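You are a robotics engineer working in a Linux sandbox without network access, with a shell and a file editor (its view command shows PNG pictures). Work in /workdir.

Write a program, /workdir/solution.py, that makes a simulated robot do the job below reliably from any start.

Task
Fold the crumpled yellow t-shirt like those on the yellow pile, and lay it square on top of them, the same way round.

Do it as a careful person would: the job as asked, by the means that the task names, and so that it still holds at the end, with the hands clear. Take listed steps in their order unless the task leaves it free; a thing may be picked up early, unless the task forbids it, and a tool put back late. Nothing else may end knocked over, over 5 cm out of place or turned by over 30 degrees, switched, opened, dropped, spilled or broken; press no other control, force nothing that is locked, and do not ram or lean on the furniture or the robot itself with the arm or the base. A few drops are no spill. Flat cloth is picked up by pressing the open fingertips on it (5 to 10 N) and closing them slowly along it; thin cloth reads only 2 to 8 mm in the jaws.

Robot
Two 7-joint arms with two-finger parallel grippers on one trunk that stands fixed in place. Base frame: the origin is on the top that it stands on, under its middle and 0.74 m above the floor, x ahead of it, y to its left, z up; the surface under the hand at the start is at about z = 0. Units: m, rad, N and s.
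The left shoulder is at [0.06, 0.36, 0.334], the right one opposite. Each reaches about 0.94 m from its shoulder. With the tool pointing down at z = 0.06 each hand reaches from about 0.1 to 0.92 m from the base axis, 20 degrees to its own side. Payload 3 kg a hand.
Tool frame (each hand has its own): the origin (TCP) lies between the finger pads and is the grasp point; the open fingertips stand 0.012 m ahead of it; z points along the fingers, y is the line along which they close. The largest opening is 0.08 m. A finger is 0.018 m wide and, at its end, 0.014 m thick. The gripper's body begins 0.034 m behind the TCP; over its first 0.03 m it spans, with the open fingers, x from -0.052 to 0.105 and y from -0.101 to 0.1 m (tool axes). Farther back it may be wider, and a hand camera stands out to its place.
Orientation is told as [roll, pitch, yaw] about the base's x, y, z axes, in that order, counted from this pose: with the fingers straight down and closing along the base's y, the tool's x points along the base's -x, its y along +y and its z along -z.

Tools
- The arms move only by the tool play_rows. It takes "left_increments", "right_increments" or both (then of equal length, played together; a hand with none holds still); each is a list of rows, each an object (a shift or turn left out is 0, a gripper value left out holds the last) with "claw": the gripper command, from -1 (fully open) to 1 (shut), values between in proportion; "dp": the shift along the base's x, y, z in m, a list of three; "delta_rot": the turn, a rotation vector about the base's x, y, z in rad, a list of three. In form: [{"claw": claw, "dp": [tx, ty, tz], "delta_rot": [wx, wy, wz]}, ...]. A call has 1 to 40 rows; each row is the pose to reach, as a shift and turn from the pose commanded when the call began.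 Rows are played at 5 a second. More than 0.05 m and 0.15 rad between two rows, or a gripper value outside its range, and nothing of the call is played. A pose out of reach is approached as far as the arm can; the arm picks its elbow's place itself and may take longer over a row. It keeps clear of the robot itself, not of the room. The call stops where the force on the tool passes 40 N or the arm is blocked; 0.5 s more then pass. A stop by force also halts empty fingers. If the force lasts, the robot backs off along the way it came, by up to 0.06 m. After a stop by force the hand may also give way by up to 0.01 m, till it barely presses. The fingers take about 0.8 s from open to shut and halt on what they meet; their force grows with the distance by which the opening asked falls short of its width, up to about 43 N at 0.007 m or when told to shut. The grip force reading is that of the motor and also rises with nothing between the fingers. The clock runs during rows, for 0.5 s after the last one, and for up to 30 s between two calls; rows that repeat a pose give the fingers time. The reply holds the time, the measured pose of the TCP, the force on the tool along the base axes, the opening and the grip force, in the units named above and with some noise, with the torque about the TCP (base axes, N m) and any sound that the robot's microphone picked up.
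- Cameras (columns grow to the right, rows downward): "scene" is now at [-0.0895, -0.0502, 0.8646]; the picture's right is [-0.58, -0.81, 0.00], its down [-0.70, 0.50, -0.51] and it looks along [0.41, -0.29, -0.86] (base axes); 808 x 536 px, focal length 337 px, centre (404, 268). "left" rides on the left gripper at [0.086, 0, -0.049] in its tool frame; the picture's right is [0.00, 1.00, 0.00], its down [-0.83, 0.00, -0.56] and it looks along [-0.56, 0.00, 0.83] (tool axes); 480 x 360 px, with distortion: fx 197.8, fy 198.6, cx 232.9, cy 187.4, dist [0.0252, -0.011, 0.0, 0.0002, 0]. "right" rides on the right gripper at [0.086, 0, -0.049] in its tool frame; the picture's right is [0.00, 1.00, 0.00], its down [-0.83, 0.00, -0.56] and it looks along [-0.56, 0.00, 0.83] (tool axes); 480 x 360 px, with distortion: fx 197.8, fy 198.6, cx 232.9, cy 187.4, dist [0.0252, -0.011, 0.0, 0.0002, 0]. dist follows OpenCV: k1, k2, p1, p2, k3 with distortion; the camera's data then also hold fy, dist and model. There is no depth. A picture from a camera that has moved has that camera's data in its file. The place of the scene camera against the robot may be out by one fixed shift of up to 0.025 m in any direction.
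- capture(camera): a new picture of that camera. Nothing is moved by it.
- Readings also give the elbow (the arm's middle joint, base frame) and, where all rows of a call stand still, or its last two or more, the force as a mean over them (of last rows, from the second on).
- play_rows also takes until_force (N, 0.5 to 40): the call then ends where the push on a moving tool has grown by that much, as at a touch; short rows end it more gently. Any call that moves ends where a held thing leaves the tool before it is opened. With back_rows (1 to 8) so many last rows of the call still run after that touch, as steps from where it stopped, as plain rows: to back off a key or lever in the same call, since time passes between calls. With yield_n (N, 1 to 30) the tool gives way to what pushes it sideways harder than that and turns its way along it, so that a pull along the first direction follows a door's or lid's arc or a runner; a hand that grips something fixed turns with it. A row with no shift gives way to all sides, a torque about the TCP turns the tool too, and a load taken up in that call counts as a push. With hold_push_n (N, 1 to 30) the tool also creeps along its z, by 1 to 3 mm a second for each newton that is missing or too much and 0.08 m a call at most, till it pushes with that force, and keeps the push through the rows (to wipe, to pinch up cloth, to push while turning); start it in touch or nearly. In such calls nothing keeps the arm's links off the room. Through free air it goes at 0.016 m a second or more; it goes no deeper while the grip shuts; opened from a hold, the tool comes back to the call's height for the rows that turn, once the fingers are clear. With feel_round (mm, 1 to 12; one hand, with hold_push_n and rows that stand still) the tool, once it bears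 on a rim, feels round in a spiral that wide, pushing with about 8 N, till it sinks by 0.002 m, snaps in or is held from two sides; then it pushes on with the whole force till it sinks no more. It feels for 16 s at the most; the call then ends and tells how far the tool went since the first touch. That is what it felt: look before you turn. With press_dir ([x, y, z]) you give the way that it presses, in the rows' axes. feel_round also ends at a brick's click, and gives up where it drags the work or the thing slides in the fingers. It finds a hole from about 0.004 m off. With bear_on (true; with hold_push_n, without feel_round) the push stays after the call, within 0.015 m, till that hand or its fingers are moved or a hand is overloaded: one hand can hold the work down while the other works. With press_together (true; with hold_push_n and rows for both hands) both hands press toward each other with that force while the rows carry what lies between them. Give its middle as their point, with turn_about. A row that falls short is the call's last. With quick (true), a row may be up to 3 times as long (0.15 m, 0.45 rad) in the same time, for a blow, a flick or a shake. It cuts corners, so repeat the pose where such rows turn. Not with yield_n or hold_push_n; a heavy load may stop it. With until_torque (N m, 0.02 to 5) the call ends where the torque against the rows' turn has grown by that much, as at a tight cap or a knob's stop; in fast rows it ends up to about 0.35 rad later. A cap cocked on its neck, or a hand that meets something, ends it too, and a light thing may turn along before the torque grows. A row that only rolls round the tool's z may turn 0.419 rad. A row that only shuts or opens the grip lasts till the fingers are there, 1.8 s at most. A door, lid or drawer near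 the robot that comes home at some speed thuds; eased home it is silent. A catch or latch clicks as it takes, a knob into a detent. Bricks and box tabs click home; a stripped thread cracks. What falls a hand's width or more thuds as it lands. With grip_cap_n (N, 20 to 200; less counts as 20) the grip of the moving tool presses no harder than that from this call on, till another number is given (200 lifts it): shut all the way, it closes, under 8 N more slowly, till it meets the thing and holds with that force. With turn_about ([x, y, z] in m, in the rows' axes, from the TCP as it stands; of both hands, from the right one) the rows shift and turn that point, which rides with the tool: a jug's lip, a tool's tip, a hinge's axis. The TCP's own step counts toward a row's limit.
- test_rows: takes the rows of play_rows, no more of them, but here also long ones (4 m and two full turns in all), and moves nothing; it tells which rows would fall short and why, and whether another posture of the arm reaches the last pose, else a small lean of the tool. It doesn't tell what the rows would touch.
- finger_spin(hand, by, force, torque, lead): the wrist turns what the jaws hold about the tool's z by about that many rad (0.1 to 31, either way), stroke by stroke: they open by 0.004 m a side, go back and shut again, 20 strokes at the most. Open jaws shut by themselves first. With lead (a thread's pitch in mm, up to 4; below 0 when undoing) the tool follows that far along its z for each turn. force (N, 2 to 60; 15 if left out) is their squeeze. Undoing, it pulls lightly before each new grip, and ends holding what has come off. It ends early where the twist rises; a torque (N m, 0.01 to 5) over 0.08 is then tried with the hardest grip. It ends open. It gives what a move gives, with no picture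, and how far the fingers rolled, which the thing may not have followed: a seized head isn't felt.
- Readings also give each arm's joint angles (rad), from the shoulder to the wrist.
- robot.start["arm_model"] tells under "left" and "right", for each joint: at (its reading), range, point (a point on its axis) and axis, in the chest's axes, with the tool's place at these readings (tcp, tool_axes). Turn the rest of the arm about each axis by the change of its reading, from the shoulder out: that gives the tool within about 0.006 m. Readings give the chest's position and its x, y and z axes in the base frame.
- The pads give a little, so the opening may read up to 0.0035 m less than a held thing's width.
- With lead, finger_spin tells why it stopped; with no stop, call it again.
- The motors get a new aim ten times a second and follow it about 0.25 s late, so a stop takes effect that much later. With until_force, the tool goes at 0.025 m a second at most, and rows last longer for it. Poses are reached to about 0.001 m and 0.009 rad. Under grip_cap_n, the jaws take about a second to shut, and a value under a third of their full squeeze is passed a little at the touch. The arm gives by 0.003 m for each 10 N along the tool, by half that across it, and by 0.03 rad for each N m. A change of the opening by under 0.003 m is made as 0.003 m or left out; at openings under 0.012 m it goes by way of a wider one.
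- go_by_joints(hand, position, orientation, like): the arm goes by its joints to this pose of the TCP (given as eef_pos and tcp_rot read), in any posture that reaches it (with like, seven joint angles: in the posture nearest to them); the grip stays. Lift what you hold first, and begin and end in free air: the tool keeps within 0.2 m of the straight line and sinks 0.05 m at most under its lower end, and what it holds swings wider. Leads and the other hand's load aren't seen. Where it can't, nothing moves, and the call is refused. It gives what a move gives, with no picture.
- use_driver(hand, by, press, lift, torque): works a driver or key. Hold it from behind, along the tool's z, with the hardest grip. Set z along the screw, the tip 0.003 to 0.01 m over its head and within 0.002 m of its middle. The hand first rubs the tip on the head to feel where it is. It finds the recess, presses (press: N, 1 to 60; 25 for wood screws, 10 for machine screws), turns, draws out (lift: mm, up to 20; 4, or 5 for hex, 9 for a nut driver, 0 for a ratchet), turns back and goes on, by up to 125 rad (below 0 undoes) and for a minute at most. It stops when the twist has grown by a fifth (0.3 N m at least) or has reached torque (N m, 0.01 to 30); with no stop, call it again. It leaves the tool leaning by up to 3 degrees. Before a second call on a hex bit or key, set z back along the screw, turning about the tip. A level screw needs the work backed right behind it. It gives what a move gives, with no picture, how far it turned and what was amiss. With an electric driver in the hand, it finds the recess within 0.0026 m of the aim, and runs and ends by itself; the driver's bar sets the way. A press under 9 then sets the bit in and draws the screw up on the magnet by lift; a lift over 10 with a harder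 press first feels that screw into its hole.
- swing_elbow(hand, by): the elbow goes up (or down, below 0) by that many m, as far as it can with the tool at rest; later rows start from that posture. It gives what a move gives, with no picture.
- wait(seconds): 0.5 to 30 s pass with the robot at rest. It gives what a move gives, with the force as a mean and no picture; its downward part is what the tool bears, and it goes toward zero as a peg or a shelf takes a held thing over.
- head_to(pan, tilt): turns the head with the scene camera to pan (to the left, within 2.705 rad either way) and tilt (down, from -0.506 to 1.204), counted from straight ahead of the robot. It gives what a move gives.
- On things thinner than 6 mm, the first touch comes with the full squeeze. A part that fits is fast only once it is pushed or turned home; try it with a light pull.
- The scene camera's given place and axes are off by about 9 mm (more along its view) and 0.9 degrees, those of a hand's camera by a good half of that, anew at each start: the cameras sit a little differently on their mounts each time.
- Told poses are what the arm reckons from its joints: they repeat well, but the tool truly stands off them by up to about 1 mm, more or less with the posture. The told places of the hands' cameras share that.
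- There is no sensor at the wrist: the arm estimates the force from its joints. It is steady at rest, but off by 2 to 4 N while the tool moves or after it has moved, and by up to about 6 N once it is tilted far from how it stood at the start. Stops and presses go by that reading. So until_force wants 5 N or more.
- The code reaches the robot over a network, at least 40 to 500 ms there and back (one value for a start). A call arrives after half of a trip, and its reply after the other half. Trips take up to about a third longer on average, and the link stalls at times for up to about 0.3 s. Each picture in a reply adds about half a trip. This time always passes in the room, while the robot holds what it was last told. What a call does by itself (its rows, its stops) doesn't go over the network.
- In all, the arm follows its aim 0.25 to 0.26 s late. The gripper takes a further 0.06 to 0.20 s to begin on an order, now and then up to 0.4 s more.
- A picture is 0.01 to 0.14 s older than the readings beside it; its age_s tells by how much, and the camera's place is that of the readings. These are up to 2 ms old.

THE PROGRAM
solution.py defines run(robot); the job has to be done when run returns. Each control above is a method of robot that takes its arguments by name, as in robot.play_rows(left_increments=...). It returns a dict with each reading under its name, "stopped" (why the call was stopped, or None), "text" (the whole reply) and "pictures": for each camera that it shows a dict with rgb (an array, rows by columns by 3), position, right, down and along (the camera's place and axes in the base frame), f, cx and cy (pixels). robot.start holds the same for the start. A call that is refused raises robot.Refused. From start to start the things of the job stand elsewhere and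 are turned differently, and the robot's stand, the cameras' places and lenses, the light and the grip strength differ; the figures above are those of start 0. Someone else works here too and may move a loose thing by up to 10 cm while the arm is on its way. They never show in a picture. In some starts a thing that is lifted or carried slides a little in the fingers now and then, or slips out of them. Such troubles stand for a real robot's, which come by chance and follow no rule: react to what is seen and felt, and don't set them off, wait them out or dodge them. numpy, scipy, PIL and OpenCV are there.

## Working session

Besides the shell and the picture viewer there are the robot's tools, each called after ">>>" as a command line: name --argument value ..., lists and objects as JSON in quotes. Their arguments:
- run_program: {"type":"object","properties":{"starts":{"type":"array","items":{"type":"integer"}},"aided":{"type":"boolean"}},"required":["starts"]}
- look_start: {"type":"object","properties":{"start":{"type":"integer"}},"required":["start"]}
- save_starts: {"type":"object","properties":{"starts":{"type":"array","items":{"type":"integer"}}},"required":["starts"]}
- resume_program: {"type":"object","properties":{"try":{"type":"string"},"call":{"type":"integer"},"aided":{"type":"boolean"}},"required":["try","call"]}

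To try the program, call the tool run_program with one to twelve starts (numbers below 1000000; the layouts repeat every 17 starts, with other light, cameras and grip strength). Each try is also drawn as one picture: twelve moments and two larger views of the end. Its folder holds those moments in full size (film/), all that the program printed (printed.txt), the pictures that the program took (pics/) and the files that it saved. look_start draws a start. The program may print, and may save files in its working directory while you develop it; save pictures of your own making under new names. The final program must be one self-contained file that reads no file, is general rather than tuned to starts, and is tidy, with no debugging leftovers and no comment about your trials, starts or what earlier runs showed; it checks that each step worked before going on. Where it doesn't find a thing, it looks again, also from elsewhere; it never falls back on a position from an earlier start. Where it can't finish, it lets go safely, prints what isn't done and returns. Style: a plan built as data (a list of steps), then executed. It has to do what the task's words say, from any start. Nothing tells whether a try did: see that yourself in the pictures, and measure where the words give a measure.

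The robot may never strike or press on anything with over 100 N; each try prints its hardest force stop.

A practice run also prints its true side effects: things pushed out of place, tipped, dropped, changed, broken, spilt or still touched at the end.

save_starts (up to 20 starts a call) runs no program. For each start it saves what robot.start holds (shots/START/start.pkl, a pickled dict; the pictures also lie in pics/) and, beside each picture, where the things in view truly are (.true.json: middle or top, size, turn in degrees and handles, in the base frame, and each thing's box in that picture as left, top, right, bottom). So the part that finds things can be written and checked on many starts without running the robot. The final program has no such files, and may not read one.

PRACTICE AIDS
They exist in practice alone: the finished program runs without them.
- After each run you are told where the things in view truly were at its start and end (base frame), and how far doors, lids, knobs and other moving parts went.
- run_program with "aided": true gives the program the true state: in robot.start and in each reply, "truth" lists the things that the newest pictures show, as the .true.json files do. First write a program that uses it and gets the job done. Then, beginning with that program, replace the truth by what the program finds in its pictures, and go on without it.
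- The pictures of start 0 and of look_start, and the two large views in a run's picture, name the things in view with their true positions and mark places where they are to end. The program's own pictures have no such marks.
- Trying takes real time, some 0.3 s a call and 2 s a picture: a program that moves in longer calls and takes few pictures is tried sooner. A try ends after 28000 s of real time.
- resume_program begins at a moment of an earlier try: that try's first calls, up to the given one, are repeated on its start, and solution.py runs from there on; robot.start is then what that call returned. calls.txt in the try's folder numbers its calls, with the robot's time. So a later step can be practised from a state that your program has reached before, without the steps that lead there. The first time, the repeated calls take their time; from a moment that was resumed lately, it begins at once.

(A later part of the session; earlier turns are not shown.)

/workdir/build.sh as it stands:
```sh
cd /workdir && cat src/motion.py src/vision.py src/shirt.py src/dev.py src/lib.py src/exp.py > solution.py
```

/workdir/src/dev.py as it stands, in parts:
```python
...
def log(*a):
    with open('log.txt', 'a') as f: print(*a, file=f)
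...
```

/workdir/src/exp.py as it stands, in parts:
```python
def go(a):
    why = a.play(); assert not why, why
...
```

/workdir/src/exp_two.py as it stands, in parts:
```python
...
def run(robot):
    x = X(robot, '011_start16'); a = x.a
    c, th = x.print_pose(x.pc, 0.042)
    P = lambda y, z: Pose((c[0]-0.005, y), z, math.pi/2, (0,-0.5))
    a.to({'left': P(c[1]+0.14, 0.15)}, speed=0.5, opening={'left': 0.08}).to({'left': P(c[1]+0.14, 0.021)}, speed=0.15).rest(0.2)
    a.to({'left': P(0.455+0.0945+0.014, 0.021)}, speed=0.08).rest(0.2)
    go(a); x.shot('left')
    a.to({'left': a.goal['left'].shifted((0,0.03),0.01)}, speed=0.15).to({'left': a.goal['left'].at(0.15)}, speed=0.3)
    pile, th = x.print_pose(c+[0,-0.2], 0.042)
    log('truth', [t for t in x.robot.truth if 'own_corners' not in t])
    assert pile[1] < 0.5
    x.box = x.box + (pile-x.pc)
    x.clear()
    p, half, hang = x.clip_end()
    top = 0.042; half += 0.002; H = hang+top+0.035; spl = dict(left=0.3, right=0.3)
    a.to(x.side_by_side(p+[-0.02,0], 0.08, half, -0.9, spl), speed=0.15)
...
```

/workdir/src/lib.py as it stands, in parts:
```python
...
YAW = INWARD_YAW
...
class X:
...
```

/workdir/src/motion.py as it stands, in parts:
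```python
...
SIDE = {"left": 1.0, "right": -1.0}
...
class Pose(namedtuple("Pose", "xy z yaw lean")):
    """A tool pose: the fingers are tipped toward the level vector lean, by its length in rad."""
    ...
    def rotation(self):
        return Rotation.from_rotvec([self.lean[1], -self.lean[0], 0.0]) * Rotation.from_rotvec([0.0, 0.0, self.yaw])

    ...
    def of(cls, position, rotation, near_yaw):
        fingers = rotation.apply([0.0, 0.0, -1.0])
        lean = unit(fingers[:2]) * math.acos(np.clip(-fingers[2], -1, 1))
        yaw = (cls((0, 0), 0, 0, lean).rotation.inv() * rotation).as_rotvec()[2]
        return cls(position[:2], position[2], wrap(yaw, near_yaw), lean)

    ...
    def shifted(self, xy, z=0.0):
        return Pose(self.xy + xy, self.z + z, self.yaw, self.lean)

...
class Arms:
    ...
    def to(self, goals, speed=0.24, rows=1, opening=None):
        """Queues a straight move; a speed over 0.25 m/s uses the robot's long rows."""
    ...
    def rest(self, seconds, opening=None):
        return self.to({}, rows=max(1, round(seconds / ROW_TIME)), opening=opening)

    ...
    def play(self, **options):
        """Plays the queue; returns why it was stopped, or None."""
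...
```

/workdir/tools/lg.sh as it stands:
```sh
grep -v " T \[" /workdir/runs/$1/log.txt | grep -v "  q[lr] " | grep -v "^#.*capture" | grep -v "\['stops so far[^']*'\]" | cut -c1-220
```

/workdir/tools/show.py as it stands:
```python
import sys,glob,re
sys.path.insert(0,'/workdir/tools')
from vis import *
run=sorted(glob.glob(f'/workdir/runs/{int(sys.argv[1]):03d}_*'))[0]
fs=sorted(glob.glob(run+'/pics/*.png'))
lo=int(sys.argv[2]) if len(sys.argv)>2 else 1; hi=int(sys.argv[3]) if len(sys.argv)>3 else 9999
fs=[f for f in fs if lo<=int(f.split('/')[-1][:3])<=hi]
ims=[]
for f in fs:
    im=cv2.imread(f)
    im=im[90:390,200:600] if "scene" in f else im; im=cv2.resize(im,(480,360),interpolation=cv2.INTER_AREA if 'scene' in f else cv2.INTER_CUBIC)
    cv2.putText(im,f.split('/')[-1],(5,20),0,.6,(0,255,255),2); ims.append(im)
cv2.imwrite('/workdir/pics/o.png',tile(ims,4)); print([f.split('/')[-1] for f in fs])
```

```bash
cd /workdir; sh tools/lg.sh 030_start16; cat runs/030_start16/printed.txt; grep " T \[" runs/030_start16/log.txt | tail -6; python3 tools/show.py 30 100
```

```text
#1 play_rows  real 1 clock 124.1 
      l [0.4059, 0.6529, 0.2994] [-0.002, 0.555, -0.007] F[-3.6, 0.4, 1.3] w0.0799 g0.1
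print [0.31270324 0.64266833] -0.0
#3 play_rows  real 3 clock 126.5 
      l [0.3992, 0.2991, 0.2596] [0.0, 0.005, -1.574] F[-1.3, 0.7, 0.1] w0.0799 g0.1
      r [0.3998, -0.2991, 0.2599] [-0.004, 0.004, 1.569] F[-0.8, -0.7, -1.0] w0.0299 g0.2
overhang [ 0.44899997 -0.00200001] 0.21799999475479126 0.19100000000000006 [ 0.55174997 -0.00300001]
hang 0.17700002622604372
#5 play_rows  real 9 clock 129.9 
      l [0.5169, -0.0031, 0.0092] [-1.026, -0.19, -1.276] F[-3.1, 3.5, 0.1] w0.0697 g0.0
      r [0.4398, -0.2002, 0.1999] [0.0, -0.497, 1.567] F[0.0, -1.8, 0.1] w0.0299 g0.0
#6 play_rows  real 22 clock 132.5 
      l [0.5202, -0.0022, 0.0128] [-1.021, -0.192, -1.279] F[-0.2, 2.6, 6.9] w0.0042 g27.6
#10 play_rows  real 45 clock 136.8 
      l [0.4463, -0.0029, 0.2591] [-0.002, -0.349, -1.569] F[-1.1, -1.7, -0.6] w0.0037 g27.9
#14 play_rows  real 67 clock 142.1 
      l [0.4317, 0.6427, 0.2584] [-0.002, -0.347, -1.569] F[-1.7, -2.2, -1.9] w0.004 g28.3
      r [0.2997, 0.2503, 0.1993] [0.001, -0.7, 1.573] F[1.5, -3.4, -0.4] w0.0299 g0.0
#17 play_rows  real 85 clock 145.8 
      l [0.2653, 0.6424, 0.0961] [0.314, -0.331, -1.675] F[2.0, -0.9, 0.1] w0.0037 g28.2
#20 play_rows  real 97 clock 148.2 
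      l [0.2651, 0.6423, 0.0962] [0.319, -0.33, -1.679] F[-0.3, -1.2, -1.2] w0.0697 g0.1
#23 play_rows  real 110 clock 152.1 
      l [0.4121, 0.642, 0.2998] [-0.002, 0.555, -0.004] F[-3.1, 1.7, 0.2] w0.0697 g0.1
Traceback (most recent call last):
  File "solution.py", line 822, in run
    x.print_pose(pile, 0.06); x.shot('right')
    ~~~~~~~~~~~~^^^^^^^^^^^^
  File "solution.py", line 760, in print_pose
    sea = blobs(m.sea & grow(sun, 0.09), 0.002)[0]
          ~~~~~~~~~~~~~~~~~~~~~~~~~~~~~~~~~~~~~^^^
IndexError: list index out of range
      T [[0.55, -0.044, 0.004], [0.545, 0.042, 0.0], [0.484, -0.038, 0.012], [0.464, 0.048, 0.009]] neck [0.511, -0.001, -0.002] open 0.26 top 0.039
      T [[0.487, -0.02, 0.251], [0.481, 0.022, 0.257], [0.441, -0.041, 0.216], [0.449, 0.044, 0.192]] neck [0.45, -0.002, 0.238] open 0.11 top 0.279
      T [[0.474, 0.626, 0.247], [0.467, 0.669, 0.254], [0.427, 0.604, 0.217], [0.434, 0.689, 0.192]] neck [0.436, 0.643, 0.238] open 0.11 top 0.279
      T [[0.296, 0.636, 0.104], [0.276, 0.675, 0.111], [0.283, 0.607, 0.055], [0.314, 0.688, 0.064]] neck [0.275, 0.643, 0.078] open 0.19 top 0.13
      T [[0.325, 0.633, 0.108], [0.24, 0.673, 0.071], [0.284, 0.608, 0.053], [0.314, 0.688, 0.06]] neck [0.294, 0.642, 0.079] open 0.21 top 0.128
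      T [[0.282, 0.634, 0.087], [0.237, 0.672, 0.051], [0.283, 0.608, 0.047], [0.312, 0.69, 0.057]] neck [0.278, 0.642, 0.057] open 0.23 top 0.119
['101_scene.png', '102_left.png', '103_right.png', '105_scene.png', '106_left.png', '107_right.png', '109_left.png', '110_right.png', '113_left.png', '114_right.png', '116_left.png', '117_right.png', '119_left.png']
```

View /workdir/pics/o.png

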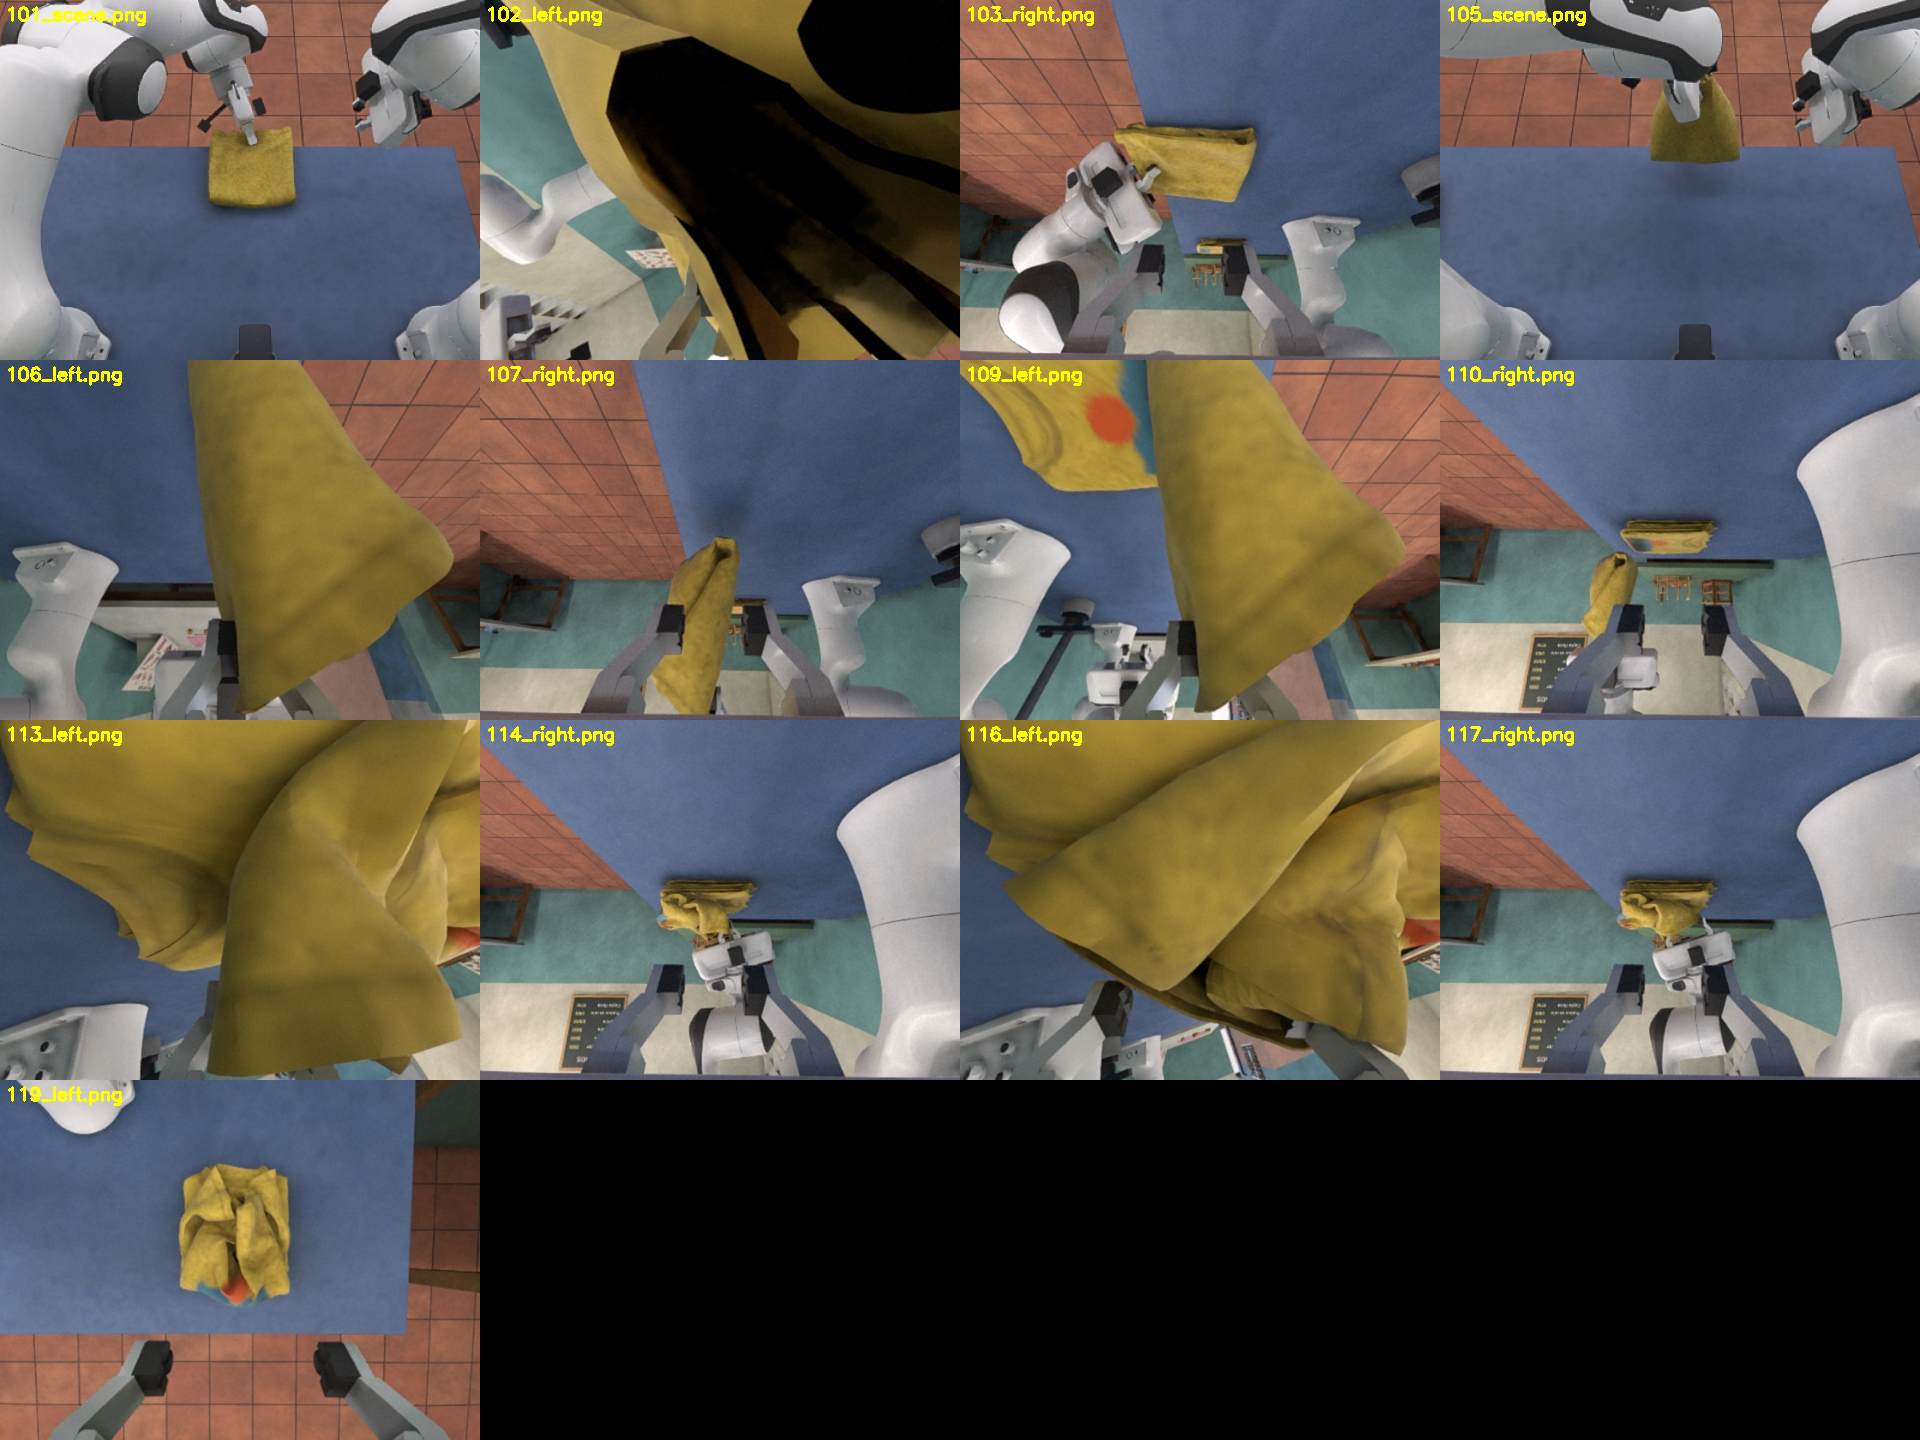

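```bash
cd /workdir; cp src/exp_two.py src/exp.py; python3 - <<'EOF'
s=open('src/exp.py').read()
i=s.index("    a.to({'left': P(0.455+0.0945"); j=s.index("    a.to({'left': a.goal['left'].shifted((0,0.03),0.01)}")
s=s[:i]+'''    go(a.to({'left': P(c[1]+0.122, 0.021)}, speed=0.08))
    for y, v in ((c[1]+0.10, 0.01), (c[1]+0.07, 0.02), (c[1]+0.02, 0.04), (0.455+0.0945+0.014, 0.06)):
        for k in range(4):
            if not a.to({'left': P(y, 0.021)}, speed=v).play(): break
'''+s[j:]
open('src/exp.py','w').write(s)
EOF
sh build.sh
```

```text
(no output)
```

>>> resume_program --try "025_start16" --call 70 --aided true

```text
start 16: the program ran to its end; ended at 178 s after 48 calls; force stops 4, the hardest at 40 N; side effects: tee pile was pushed out of place; picture: runs/031_start16/film.png
truly, at the start (base frame, m): yellow t-shirt middle [0.262, 0.241, 0.026], its own corners (two of the hem, then the upper outer ends) [[0.245, 0.25, 0.001], [0.271, 0.188, 0.001], [0.288, 0.149, 0.005], [0.207, 0.323, 0.001]], the middle of its top edge [0.247, 0.127, 0.001], 24% lying open; folded yellow t-shirt middle [0.305, 0.655, 0.031], turned 91.0 degrees; folded yellow t-shirt middle [0.295, 0.651, 0.01], turned 89.0 degrees
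truly, at the end (base frame, m): yellow t-shirt middle [0.307, 0.48, 0.053], its own corners (two of the hem, then the upper outer ends) [[0.191, 0.447, 0.041], [0.201, 0.534, 0.056], [0.273, 0.45, 0.049], [0.303, 0.529, 0.055]], the middle of its top edge [0.223, 0.48, 0.071], 28% lying open; folded yellow t-shirt middle [0.316, 0.485, 0.031], turned 92.0 degrees; folded yellow t-shirt middle [0.3, 0.492, 0.01], turned 92.0 degrees
```

```bash
cd /workdir; sh tools/lg.sh 031_start16; cat runs/031_start16/printed.txt; grep " T \[" runs/031_start16/log.txt | tail -6; python3 tools/show.py 31 118
```

```text
#1 play_rows  real 1 clock 124.1 
      l [0.4059, 0.6529, 0.2994] [-0.002, 0.555, -0.007] F[-3.6, 0.4, 1.3] w0.0799 g0.1
print [0.31270324 0.64266833] -0.0
#3 play_rows  real 4 clock 128.1 
      l [0.3078, 0.7648, 0.0211] [-0.003, 0.5, 1.567] F[-0.8, -2.4, -1.9] w0.0799 g0.1
#4 play_rows  real 6 clock 131.1 
      l [0.3073, 0.7438, 0.0212] [0.002, 0.501, 1.566] F[0.3, 1.1, 1.5] w0.0799 g0.1
#5 play_rows  real 8 clock 133.2 
      l [0.3072, 0.714, 0.023] [-0.005, 0.502, 1.567] F[0.2, 2.2, 5.4] w0.0799 g0.2
#6 play_rows  real 10 clock 135.2 
      l [0.3078, 0.6656, 0.0248] [-0.002, 0.502, 1.569] F[-0.5, 6.5, 11.6] w0.0799 g0.3
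#7 play_rows  real 11 clock 136.2 stopped in row 3 (left hand): the force on the tool passed its limit at 40 N (the readings are from after the stop); the commanded pose is now the measured one
      l [0.3069, 0.6567, 0.0244] [-0.002, 0.504, 1.567] F[-1.1, -0.9, -0.1] w0.0799 g0.1
      ['stops so far: 2, the hardest at 40 N', 'stopped in row 3 (left hand): the force on the tool passed its limit at 40 N (the readings are from after the stop); the commanded pose is now the measured one']
#8 play_rows  real 12 clock 137.3 stopped in row 3 (left hand): the force on the tool passed its limit at 40 N (the readings are from after the stop); the commanded pose is now the measured one
      l [0.3074, 0.6464, 0.0259] [-0.004, 0.503, 1.567] F[-1.8, -1.4, -1.8] w0.0799 g0.1
      ['stops so far: 3, the hardest at 40 N', 'stopped in row 3 (left hand): the force on the tool passed its limit at 40 N (the readings are from after the stop); the commanded pose is now the measured one']
#9 play_rows  real 13 clock 138.6 stopped in row 4 (left hand): the force on the tool passed its limit at 40 N (the readings are from after the stop); the commanded pose is now the measured one
      l [0.3086, 0.6212, 0.0267] [-0.002, 0.503, 1.567] F[-1.5, -1.7, -1.2] w0.0799 g0.0
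      ['stops so far: 4, the hardest at 40 N', 'stopped in row 4 (left hand): the force on the tool passed its limit at 40 N (the readings are from after the stop); the commanded pose is now the measured one']
#10 play_rows  real 14 clock 140.1 stopped in row 5 (left hand): the force on the tool passed its limit at 40 N (the readings are from after the stop); the commanded pose is now the measured one
      l [0.3095, 0.5916, 0.0291] [-0.005, 0.502, 1.566] F[-1.6, -2.2, -0.1] w0.0799 g0.1
      ['stops so far: 5, the hardest at 40 N', 'stopped in row 5 (left hand): the force on the tool passed its limit at 40 N (the readings are from after the stop); the commanded pose is now the measured one']
#11 play_rows  real 16 clock 143.5 
      l [0.4122, 0.4419, 0.3005] [0.005, 0.548, 0.0] F[-3.6, -0.1, -1.3] w0.0799 g0.1
print [0.31770035 0.48165866] 0.043450840888379666
truth [{'name': 'folded yellow t-shirt', 'centre': [0.316, 0.485, 0.031], 'size': [0.189, 0.229, 0.021], 'yaw': 92.0, 'tilt': 0, 'foot_top_z': [0.021, 0.042]}, {'name': 'folded yellow t-shirt', 'centre': [0.3, 0.492, 0.0
#13 play_rows  real 18 clock 145.8 
      l [0.4002, 0.2999, 0.26] [0.0, 0.002, -1.574] F[-0.5, 0.4, 1.0] w0.0799 g0.0
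      r [0.3998, -0.3002, 0.2597] [-0.004, 0.004, 1.569] F[0.0, -0.5, -1.1] w0.0299 g0.1
#14 go_by_joints  real 18 clock 146.9 
      l [0.4003, 0.3002, 0.2603] [-0.001, 0.0, -1.569] F[-0.3, -0.4, 0.7] w0.0799 g0.0
      r [0.3998, -0.3003, 0.2598] [-0.005, 0.004, 1.569] F[-0.3, -0.4, -1.2] w0.0299 g0.0
overhang [ 0.44800001 -0.002     ] 0.21599996089935303 0.19200000000000006 [ 0.55199999 -0.003     ]
#16 play_rows  real 23 clock 150.2 
      l [0.5203, 0.0749, 0.0109] [-1.021, -0.159, -1.319] F[-4.3, 2.5, 0.3] w0.0697 g0.0
      r [0.5194, -0.0809, 0.0116] [1.019, -0.161, 1.316] F[1.2, -1.3, 0.1] w0.07 g0.0
why None
#20 play_rows  real 52 clock 156.9 
      l [0.5202, 0.0746, 0.0121] [-1.024, -0.159, -1.32] F[-6.4, 2.8, 3.2] w0.0088 g9.9
      r [0.5201, -0.0806, 0.013] [1.023, -0.16, 1.316] F[0.4, -1.5, 4.5] w0.009 g20.7
#24 play_rows  real 90 clock 164.0 
      l [0.4371, 0.5618, 0.2567] [-0.002, -0.295, -1.572] F[-1.8, -1.0, -1.3] w0.0081 g7.8
      r [0.4368, 0.4013, 0.2567] [0.002, -0.421, 1.574] F[0.6, -1.4, 0.2] w0.0081 g18.2
#28 play_rows  real 105 clock 166.5 
      l [0.3488, 0.5617, 0.1655] [0.0, -0.295, -1.571] F[0.4, -1.4, -1.7] w0.0081 g7.8
      r [0.3485, 0.4018, 0.1661] [0.002, -0.304, 1.569] F[0.4, -1.7, 1.0] w0.0081 g18.0
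#32 play_rows  real 123 clock 169.2 
      l [0.2655, 0.5614, 0.1018] [0.0, -0.295, -1.572] F[-0.5, -1.2, -0.9] w0.0081 g8.3
      r [0.2649, 0.4012, 0.102] [0.004, -0.302, 1.571] F[0.4, -0.8, 0.2] w0.0081 g18.2
#36 play_rows  real 138 clock 171.8 
      l [0.2657, 0.5614, 0.1017] [-0.002, -0.295, -1.572] F[-0.6, -1.0, -0.8] w0.0697 g0.1
      r [0.2653, 0.4012, 0.1018] [0.0, -0.302, 1.571] F[-0.1, -1.2, -0.1] w0.0695 g0.1
why None
#40 play_rows  real 146 clock 173.1 
      l [0.2648, 0.6117, 0.1317] [-0.002, -0.297, -1.571] F[-1.1, -1.3, 0.5] w0.0697 g0.0
      r [0.2649, 0.3507, 0.1318] [-0.002, -0.305, 1.571] F[0.5, -0.3, -0.9] w0.0695 g0.1
#44 play_rows  real 156 clock 177.4 
      l [0.4176, 0.4812, 0.3001] [-0.004, 0.55, -0.003] F[-1.9, 0.2, -0.5] w0.0697 g0.0
      r [0.3597, 0.0996, 0.1993] [0.0, -0.497, 1.573] F[0.2, 0.1, 0.2] w0.0695 g0.1
print [0.31209429 0.4759072 ] -0.09966888789664585
      T [[0.428, 0.436, 0.289], [0.444, 0.53, 0.279], [0.435, 0.448, 0.213], [0.439, 0.532, 0.191]] neck [0.456, 0.475, 0.249] open 0.07 top 0.289
      T [[0.339, 0.438, 0.194], [0.355, 0.53, 0.188], [0.347, 0.449, 0.115], [0.354, 0.531, 0.097]] neck [0.367, 0.475, 0.157] open 0.14 top 0.195
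      T [[0.255, 0.438, 0.13], [0.271, 0.53, 0.124], [0.275, 0.45, 0.058], [0.303, 0.53, 0.054]] neck [0.283, 0.475, 0.093] open 0.2 top 0.131
      T [[0.22, 0.455, 0.084], [0.201, 0.534, 0.057], [0.273, 0.45, 0.049], [0.303, 0.53, 0.055]] neck [0.253, 0.481, 0.073] open 0.26 top 0.107
      T [[0.191, 0.447, 0.041], [0.201, 0.534, 0.056], [0.273, 0.45, 0.049], [0.303, 0.529, 0.055]] neck [0.221, 0.479, 0.071] open 0.28 top 0.088
      T [[0.191, 0.447, 0.041], [0.201, 0.534, 0.056], [0.273, 0.45, 0.049], [0.303, 0.529, 0.055]] neck [0.223, 0.48, 0.071] open 0.28 top 0.088
['118_scene.png', '119_left.png', '120_right.png', '122_scene.png', '123_left.png', '124_right.png', '126_scene.png', '127_left.png', '128_right.png', '130_scene.png', '131_left.png', '132_right.png', '134_scene.png', '135_left.png', '136_right.png', '138_scene.png', '139_left.png', '140_right.png', '142_left.png', '143_scene.png', '144_left.png', '145_right.png']
```

View /workdir/pics/o.png

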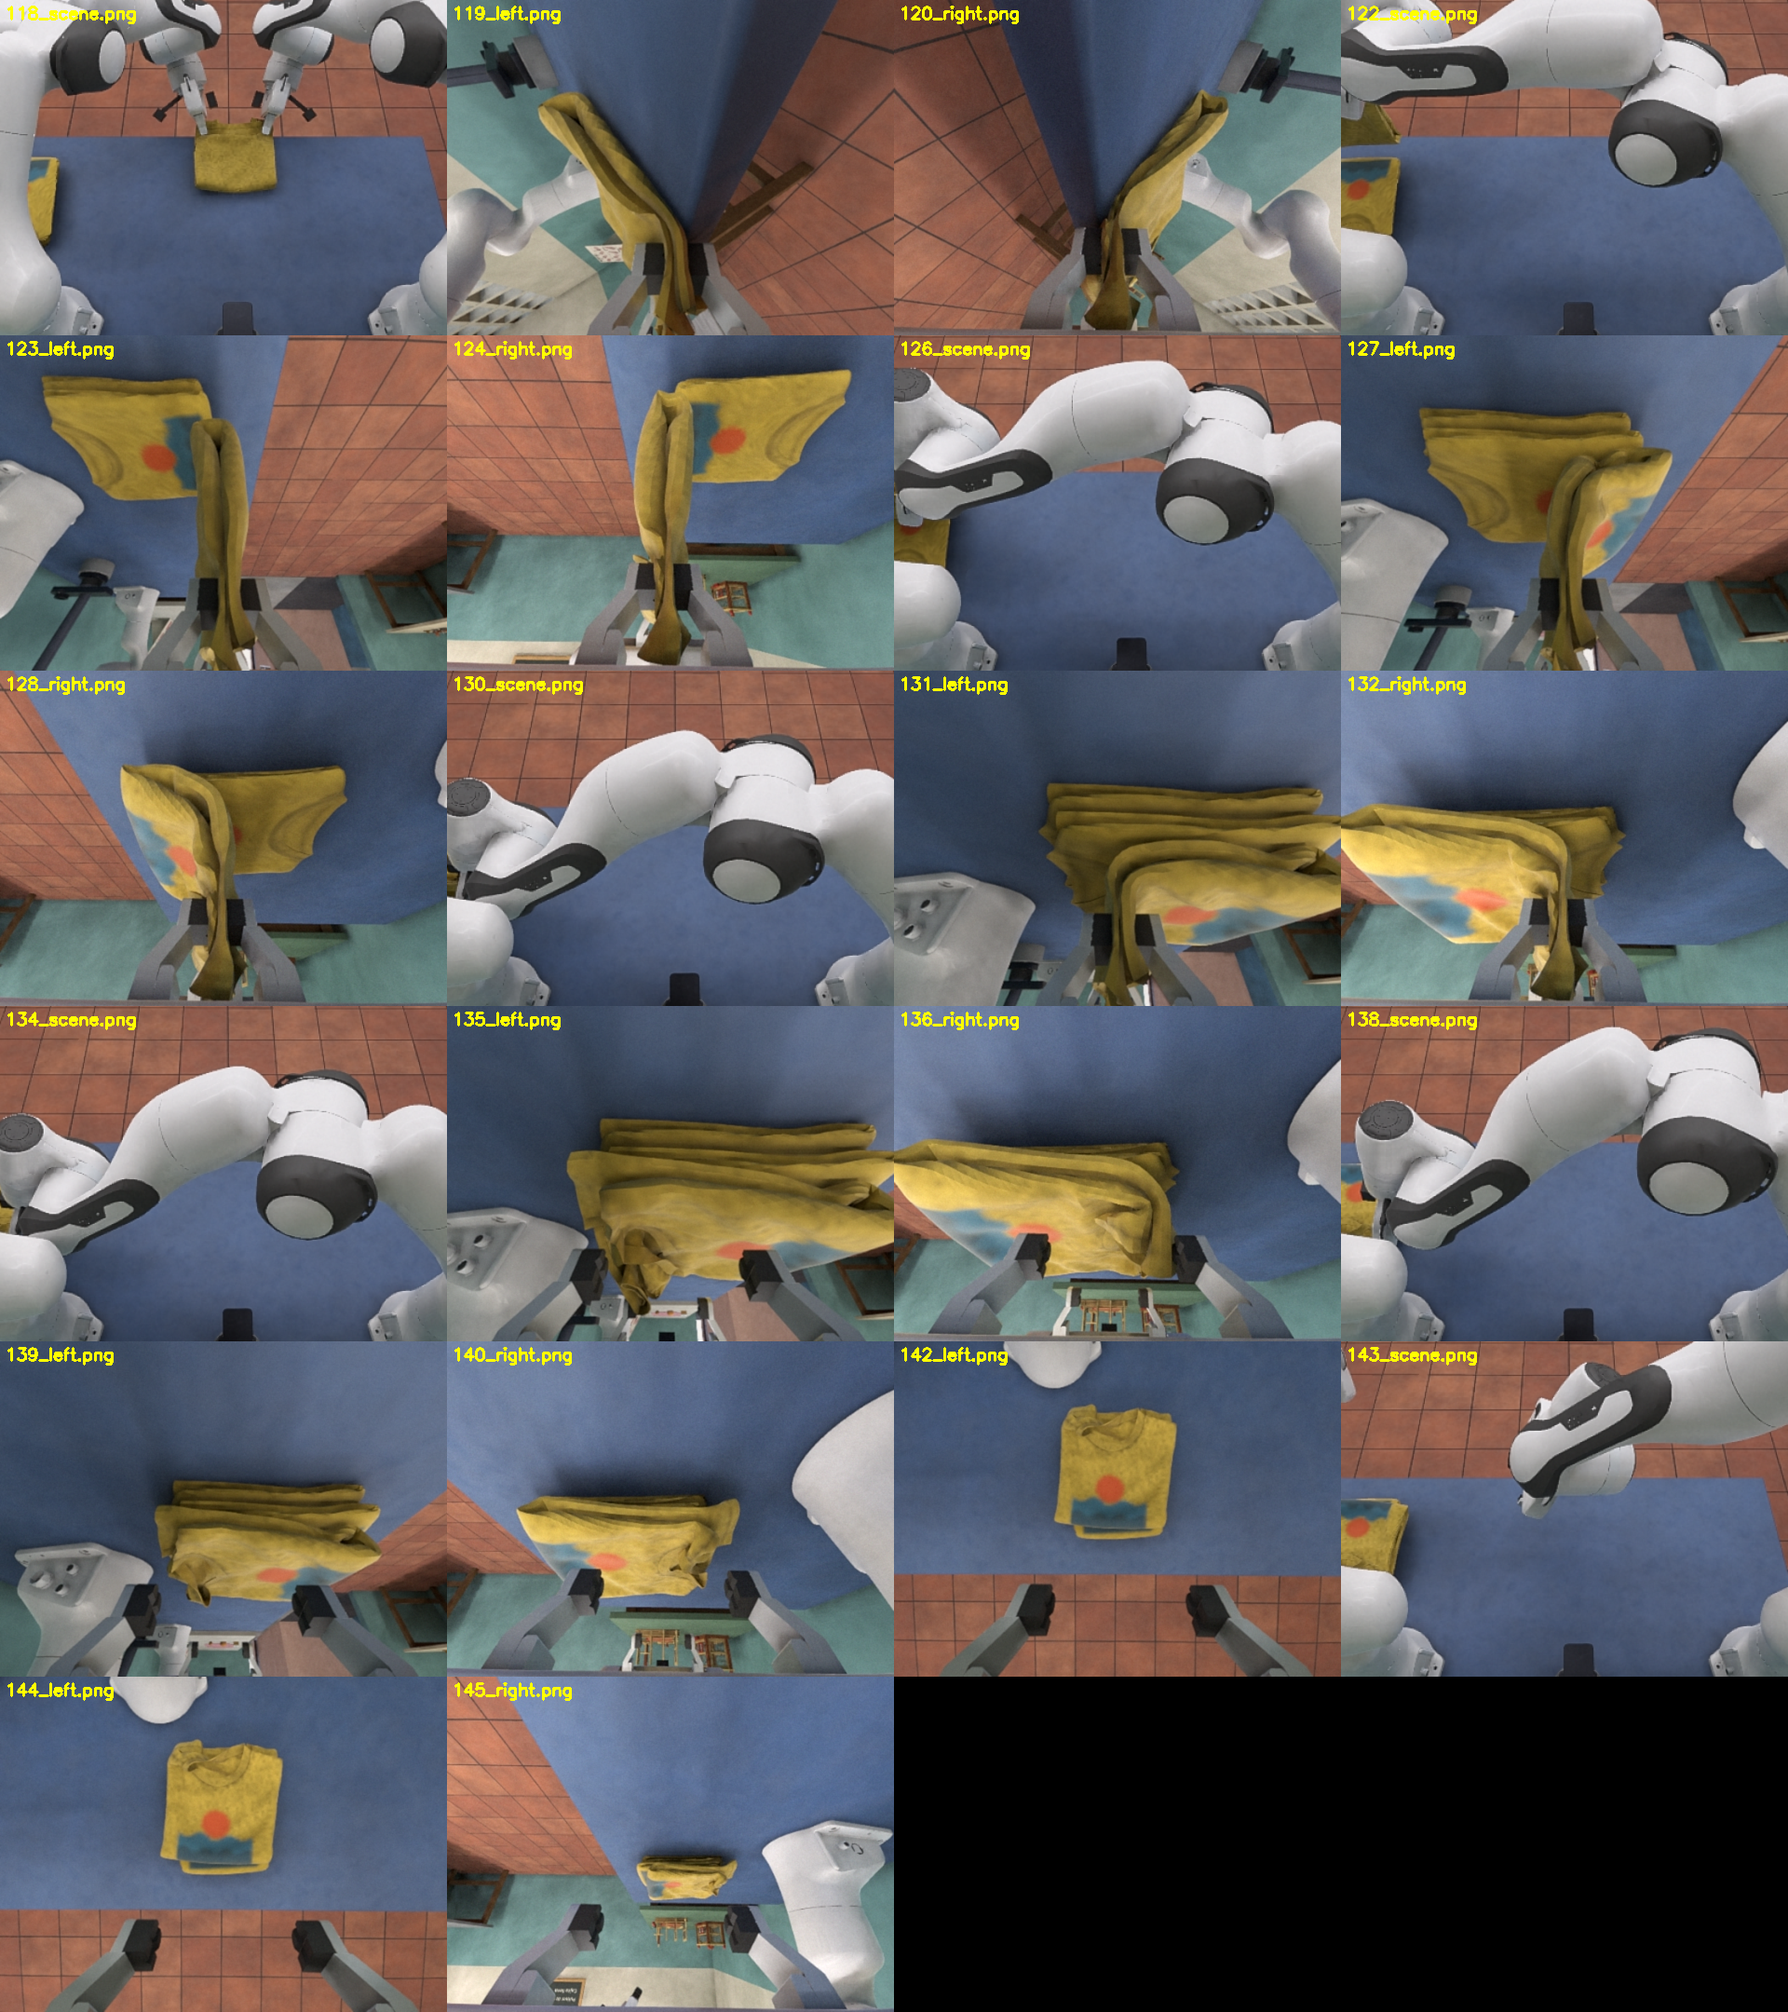

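```bash
cd /workdir; python3 -c "
import cv2,numpy as np
d='runs/031_start16/pics/'
def z(f,x0,x1,y0,y1):
    im=cv2.imread(d+f)[y0:y1,x0:x1]; return cv2.resize(im,(900,int(900*(y1-y0)/(x1-x0))),interpolation=cv2.INTER_CUBIC)
a=z('144_left.png',140,340,45,245); b=z('139_left.png',150,420,100,370-10); b=cv2.resize(b,(900,900))
cv2.imwrite('pics/o2.png',np.hstack([a,b]))"
```

```text
(no output)
```

View /workdir/pics/o2.png

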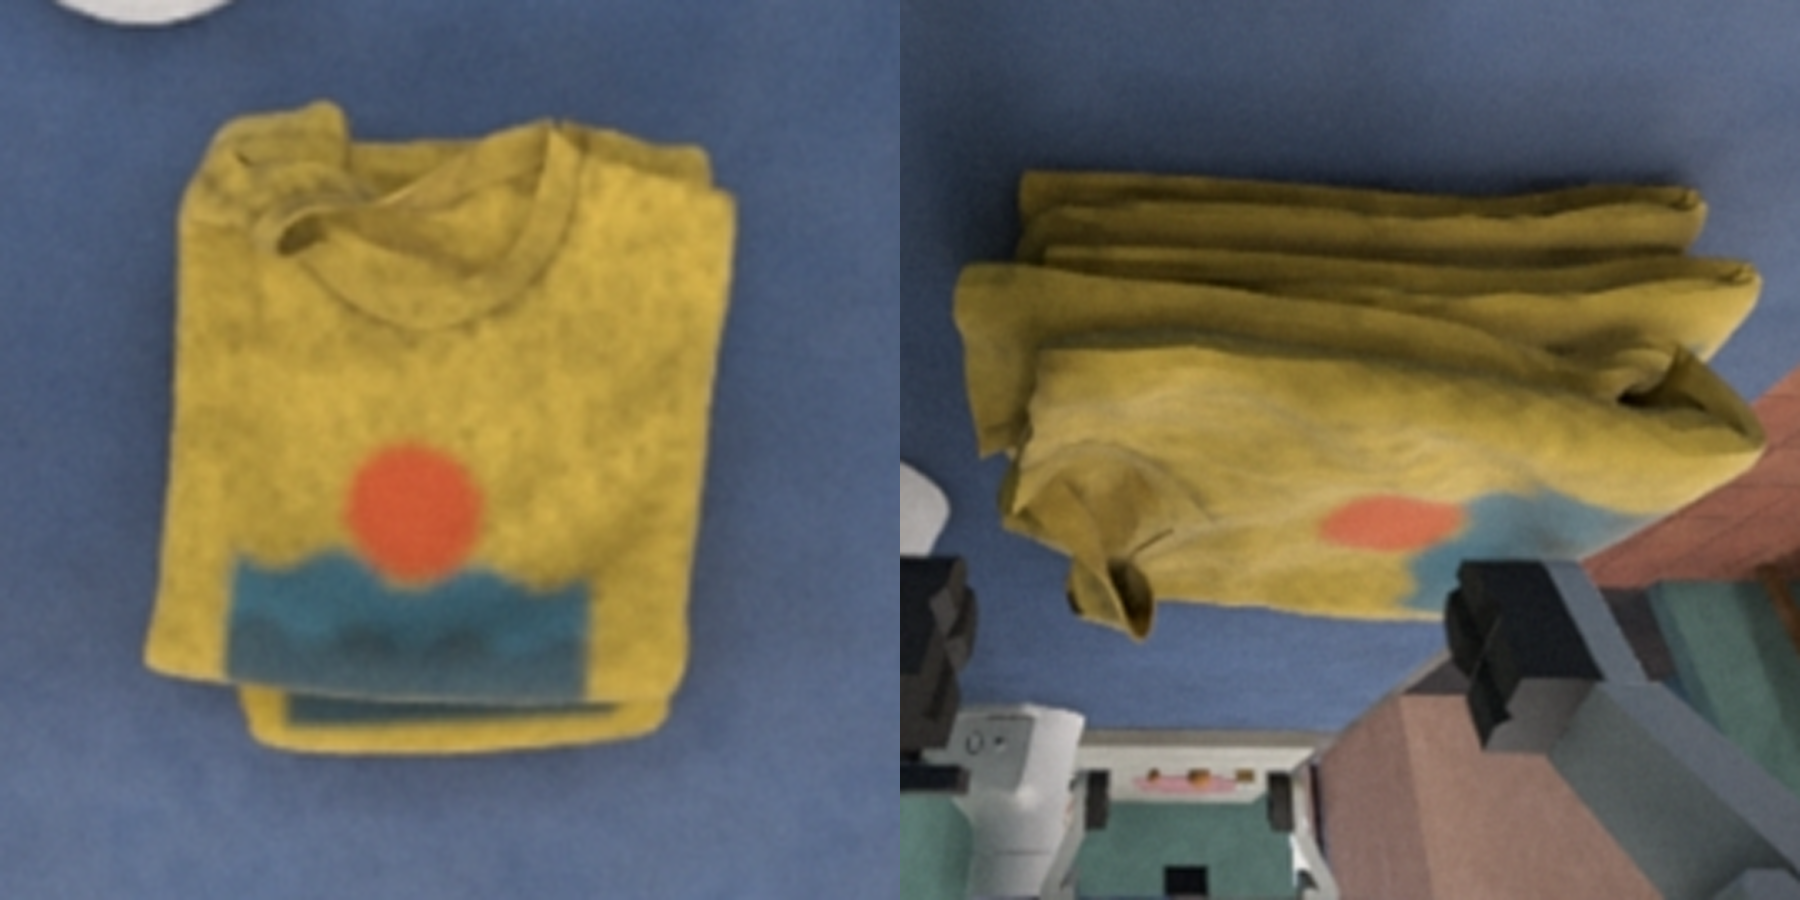

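```bash
cd /workdir; cp src/exp.py src/exp_two.py; cat > src/exp.py <<'EOF'

def Q(h, xy, z, pitch, splay, twist=0.0): return Pose.of(np.append(xy, z), Rotation.from_rotvec([0,0,twist])*Rotation.from_euler('zxy', [YAW[h], -SIDE[h]*splay, -pitch]), YAW[h])
def run(robot):
    x = X(robot, '011_start16'); a = x.a
    def test(paths):
        rows = {h+'_increments': [{'dp': (p.position-a.aim[h].position).tolist(), 'delta_rot': (p.rotation*a.aim[h].rotation.inv()).as_rotvec().tolist()} for p in ps] for h, ps in paths.items()}
        return robot.test_rows(**rows)
    xs = np.arange(0.27, 0.185, -0.005)
    first = True
    for py in (0.355, 0.455, 0.505, 0.555):
        sl = {0.355: 0.75, 0.455: 0.45}.get(py, 0.3); sr = {0.505: 0.5, 0.555: 0.8}.get(py, 0.3)
        a.to({'left': Q('left', (0.33, py+0.077), 0.16, 0, sl), 'right': Q('right', (0.33, py-0.077), 0.16, 0, sr)}, speed=0.4).rest(0.4); log(py, a.play())
        for h, combos in (('left', [(0,sl,0),(0,sl+0.2,0),(0.3,sl,0),(0.3,sl+0.2,0),(0.6,sl,0)]), ('right', [(0,sr,0),(0,0.7,0),(0.3,sr,0),(0.3,0.7,0),(0.6,0.6,0),(0,sr,0.4),(0,sr,-0.4),(0.4,sr,0.4),(0.4,sr,-0.4)])):
            for pitch, splay, twist in combos:
                y = py+SIDE[h]*0.077
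                r = test({h: [Q(h, (0.30,y), 0.11, pitch, splay, twist)] + [Q(h, (v,y), 0.085, pitch, splay, twist) for v in xs]})
                if first: log({k: v for k, v in r.items()}); first = False
                log('PY', py, h, pitch, round(splay,2), twist, r['text'][:330].replace('\n',' | '))
EOF
sh build.sh
```

```text
(no output)
```

>>> resume_program --try "025_start16" --call 70 --aided true

```text
start 16: the program ran to its end; ended at 132 s after 60 calls; force stops 0; side effects: none; picture: runs/032_start16/film.png
truly, at the start (base frame, m): yellow t-shirt middle [0.262, 0.241, 0.026], its own corners (two of the hem, then the upper outer ends) [[0.245, 0.25, 0.001], [0.271, 0.188, 0.001], [0.288, 0.149, 0.005], [0.207, 0.323, 0.001]], the middle of its top edge [0.247, 0.127, 0.001], 24% lying open; folded yellow t-shirt middle [0.305, 0.655, 0.031], turned 91.0 degrees; folded yellow t-shirt middle [0.295, 0.651, 0.01], turned 89.0 degrees
truly, at the end (base frame, m): yellow t-shirt middle [0.44, 0.0, 0.01], its own corners (two of the hem, then the upper outer ends) [[0.545, -0.045, 0.0], [0.541, 0.047, -0.001], [0.48, -0.038, 0.011], [0.459, 0.048, 0.009]], the middle of its top edge [0.535, -0.008, -0.032], 26% lying open; folded yellow t-shirt middle [0.312, 0.644, 0.031], turned 91.0 degrees; folded yellow t-shirt middle [0.297, 0.648, 0.01], turned 89.0 degrees
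```

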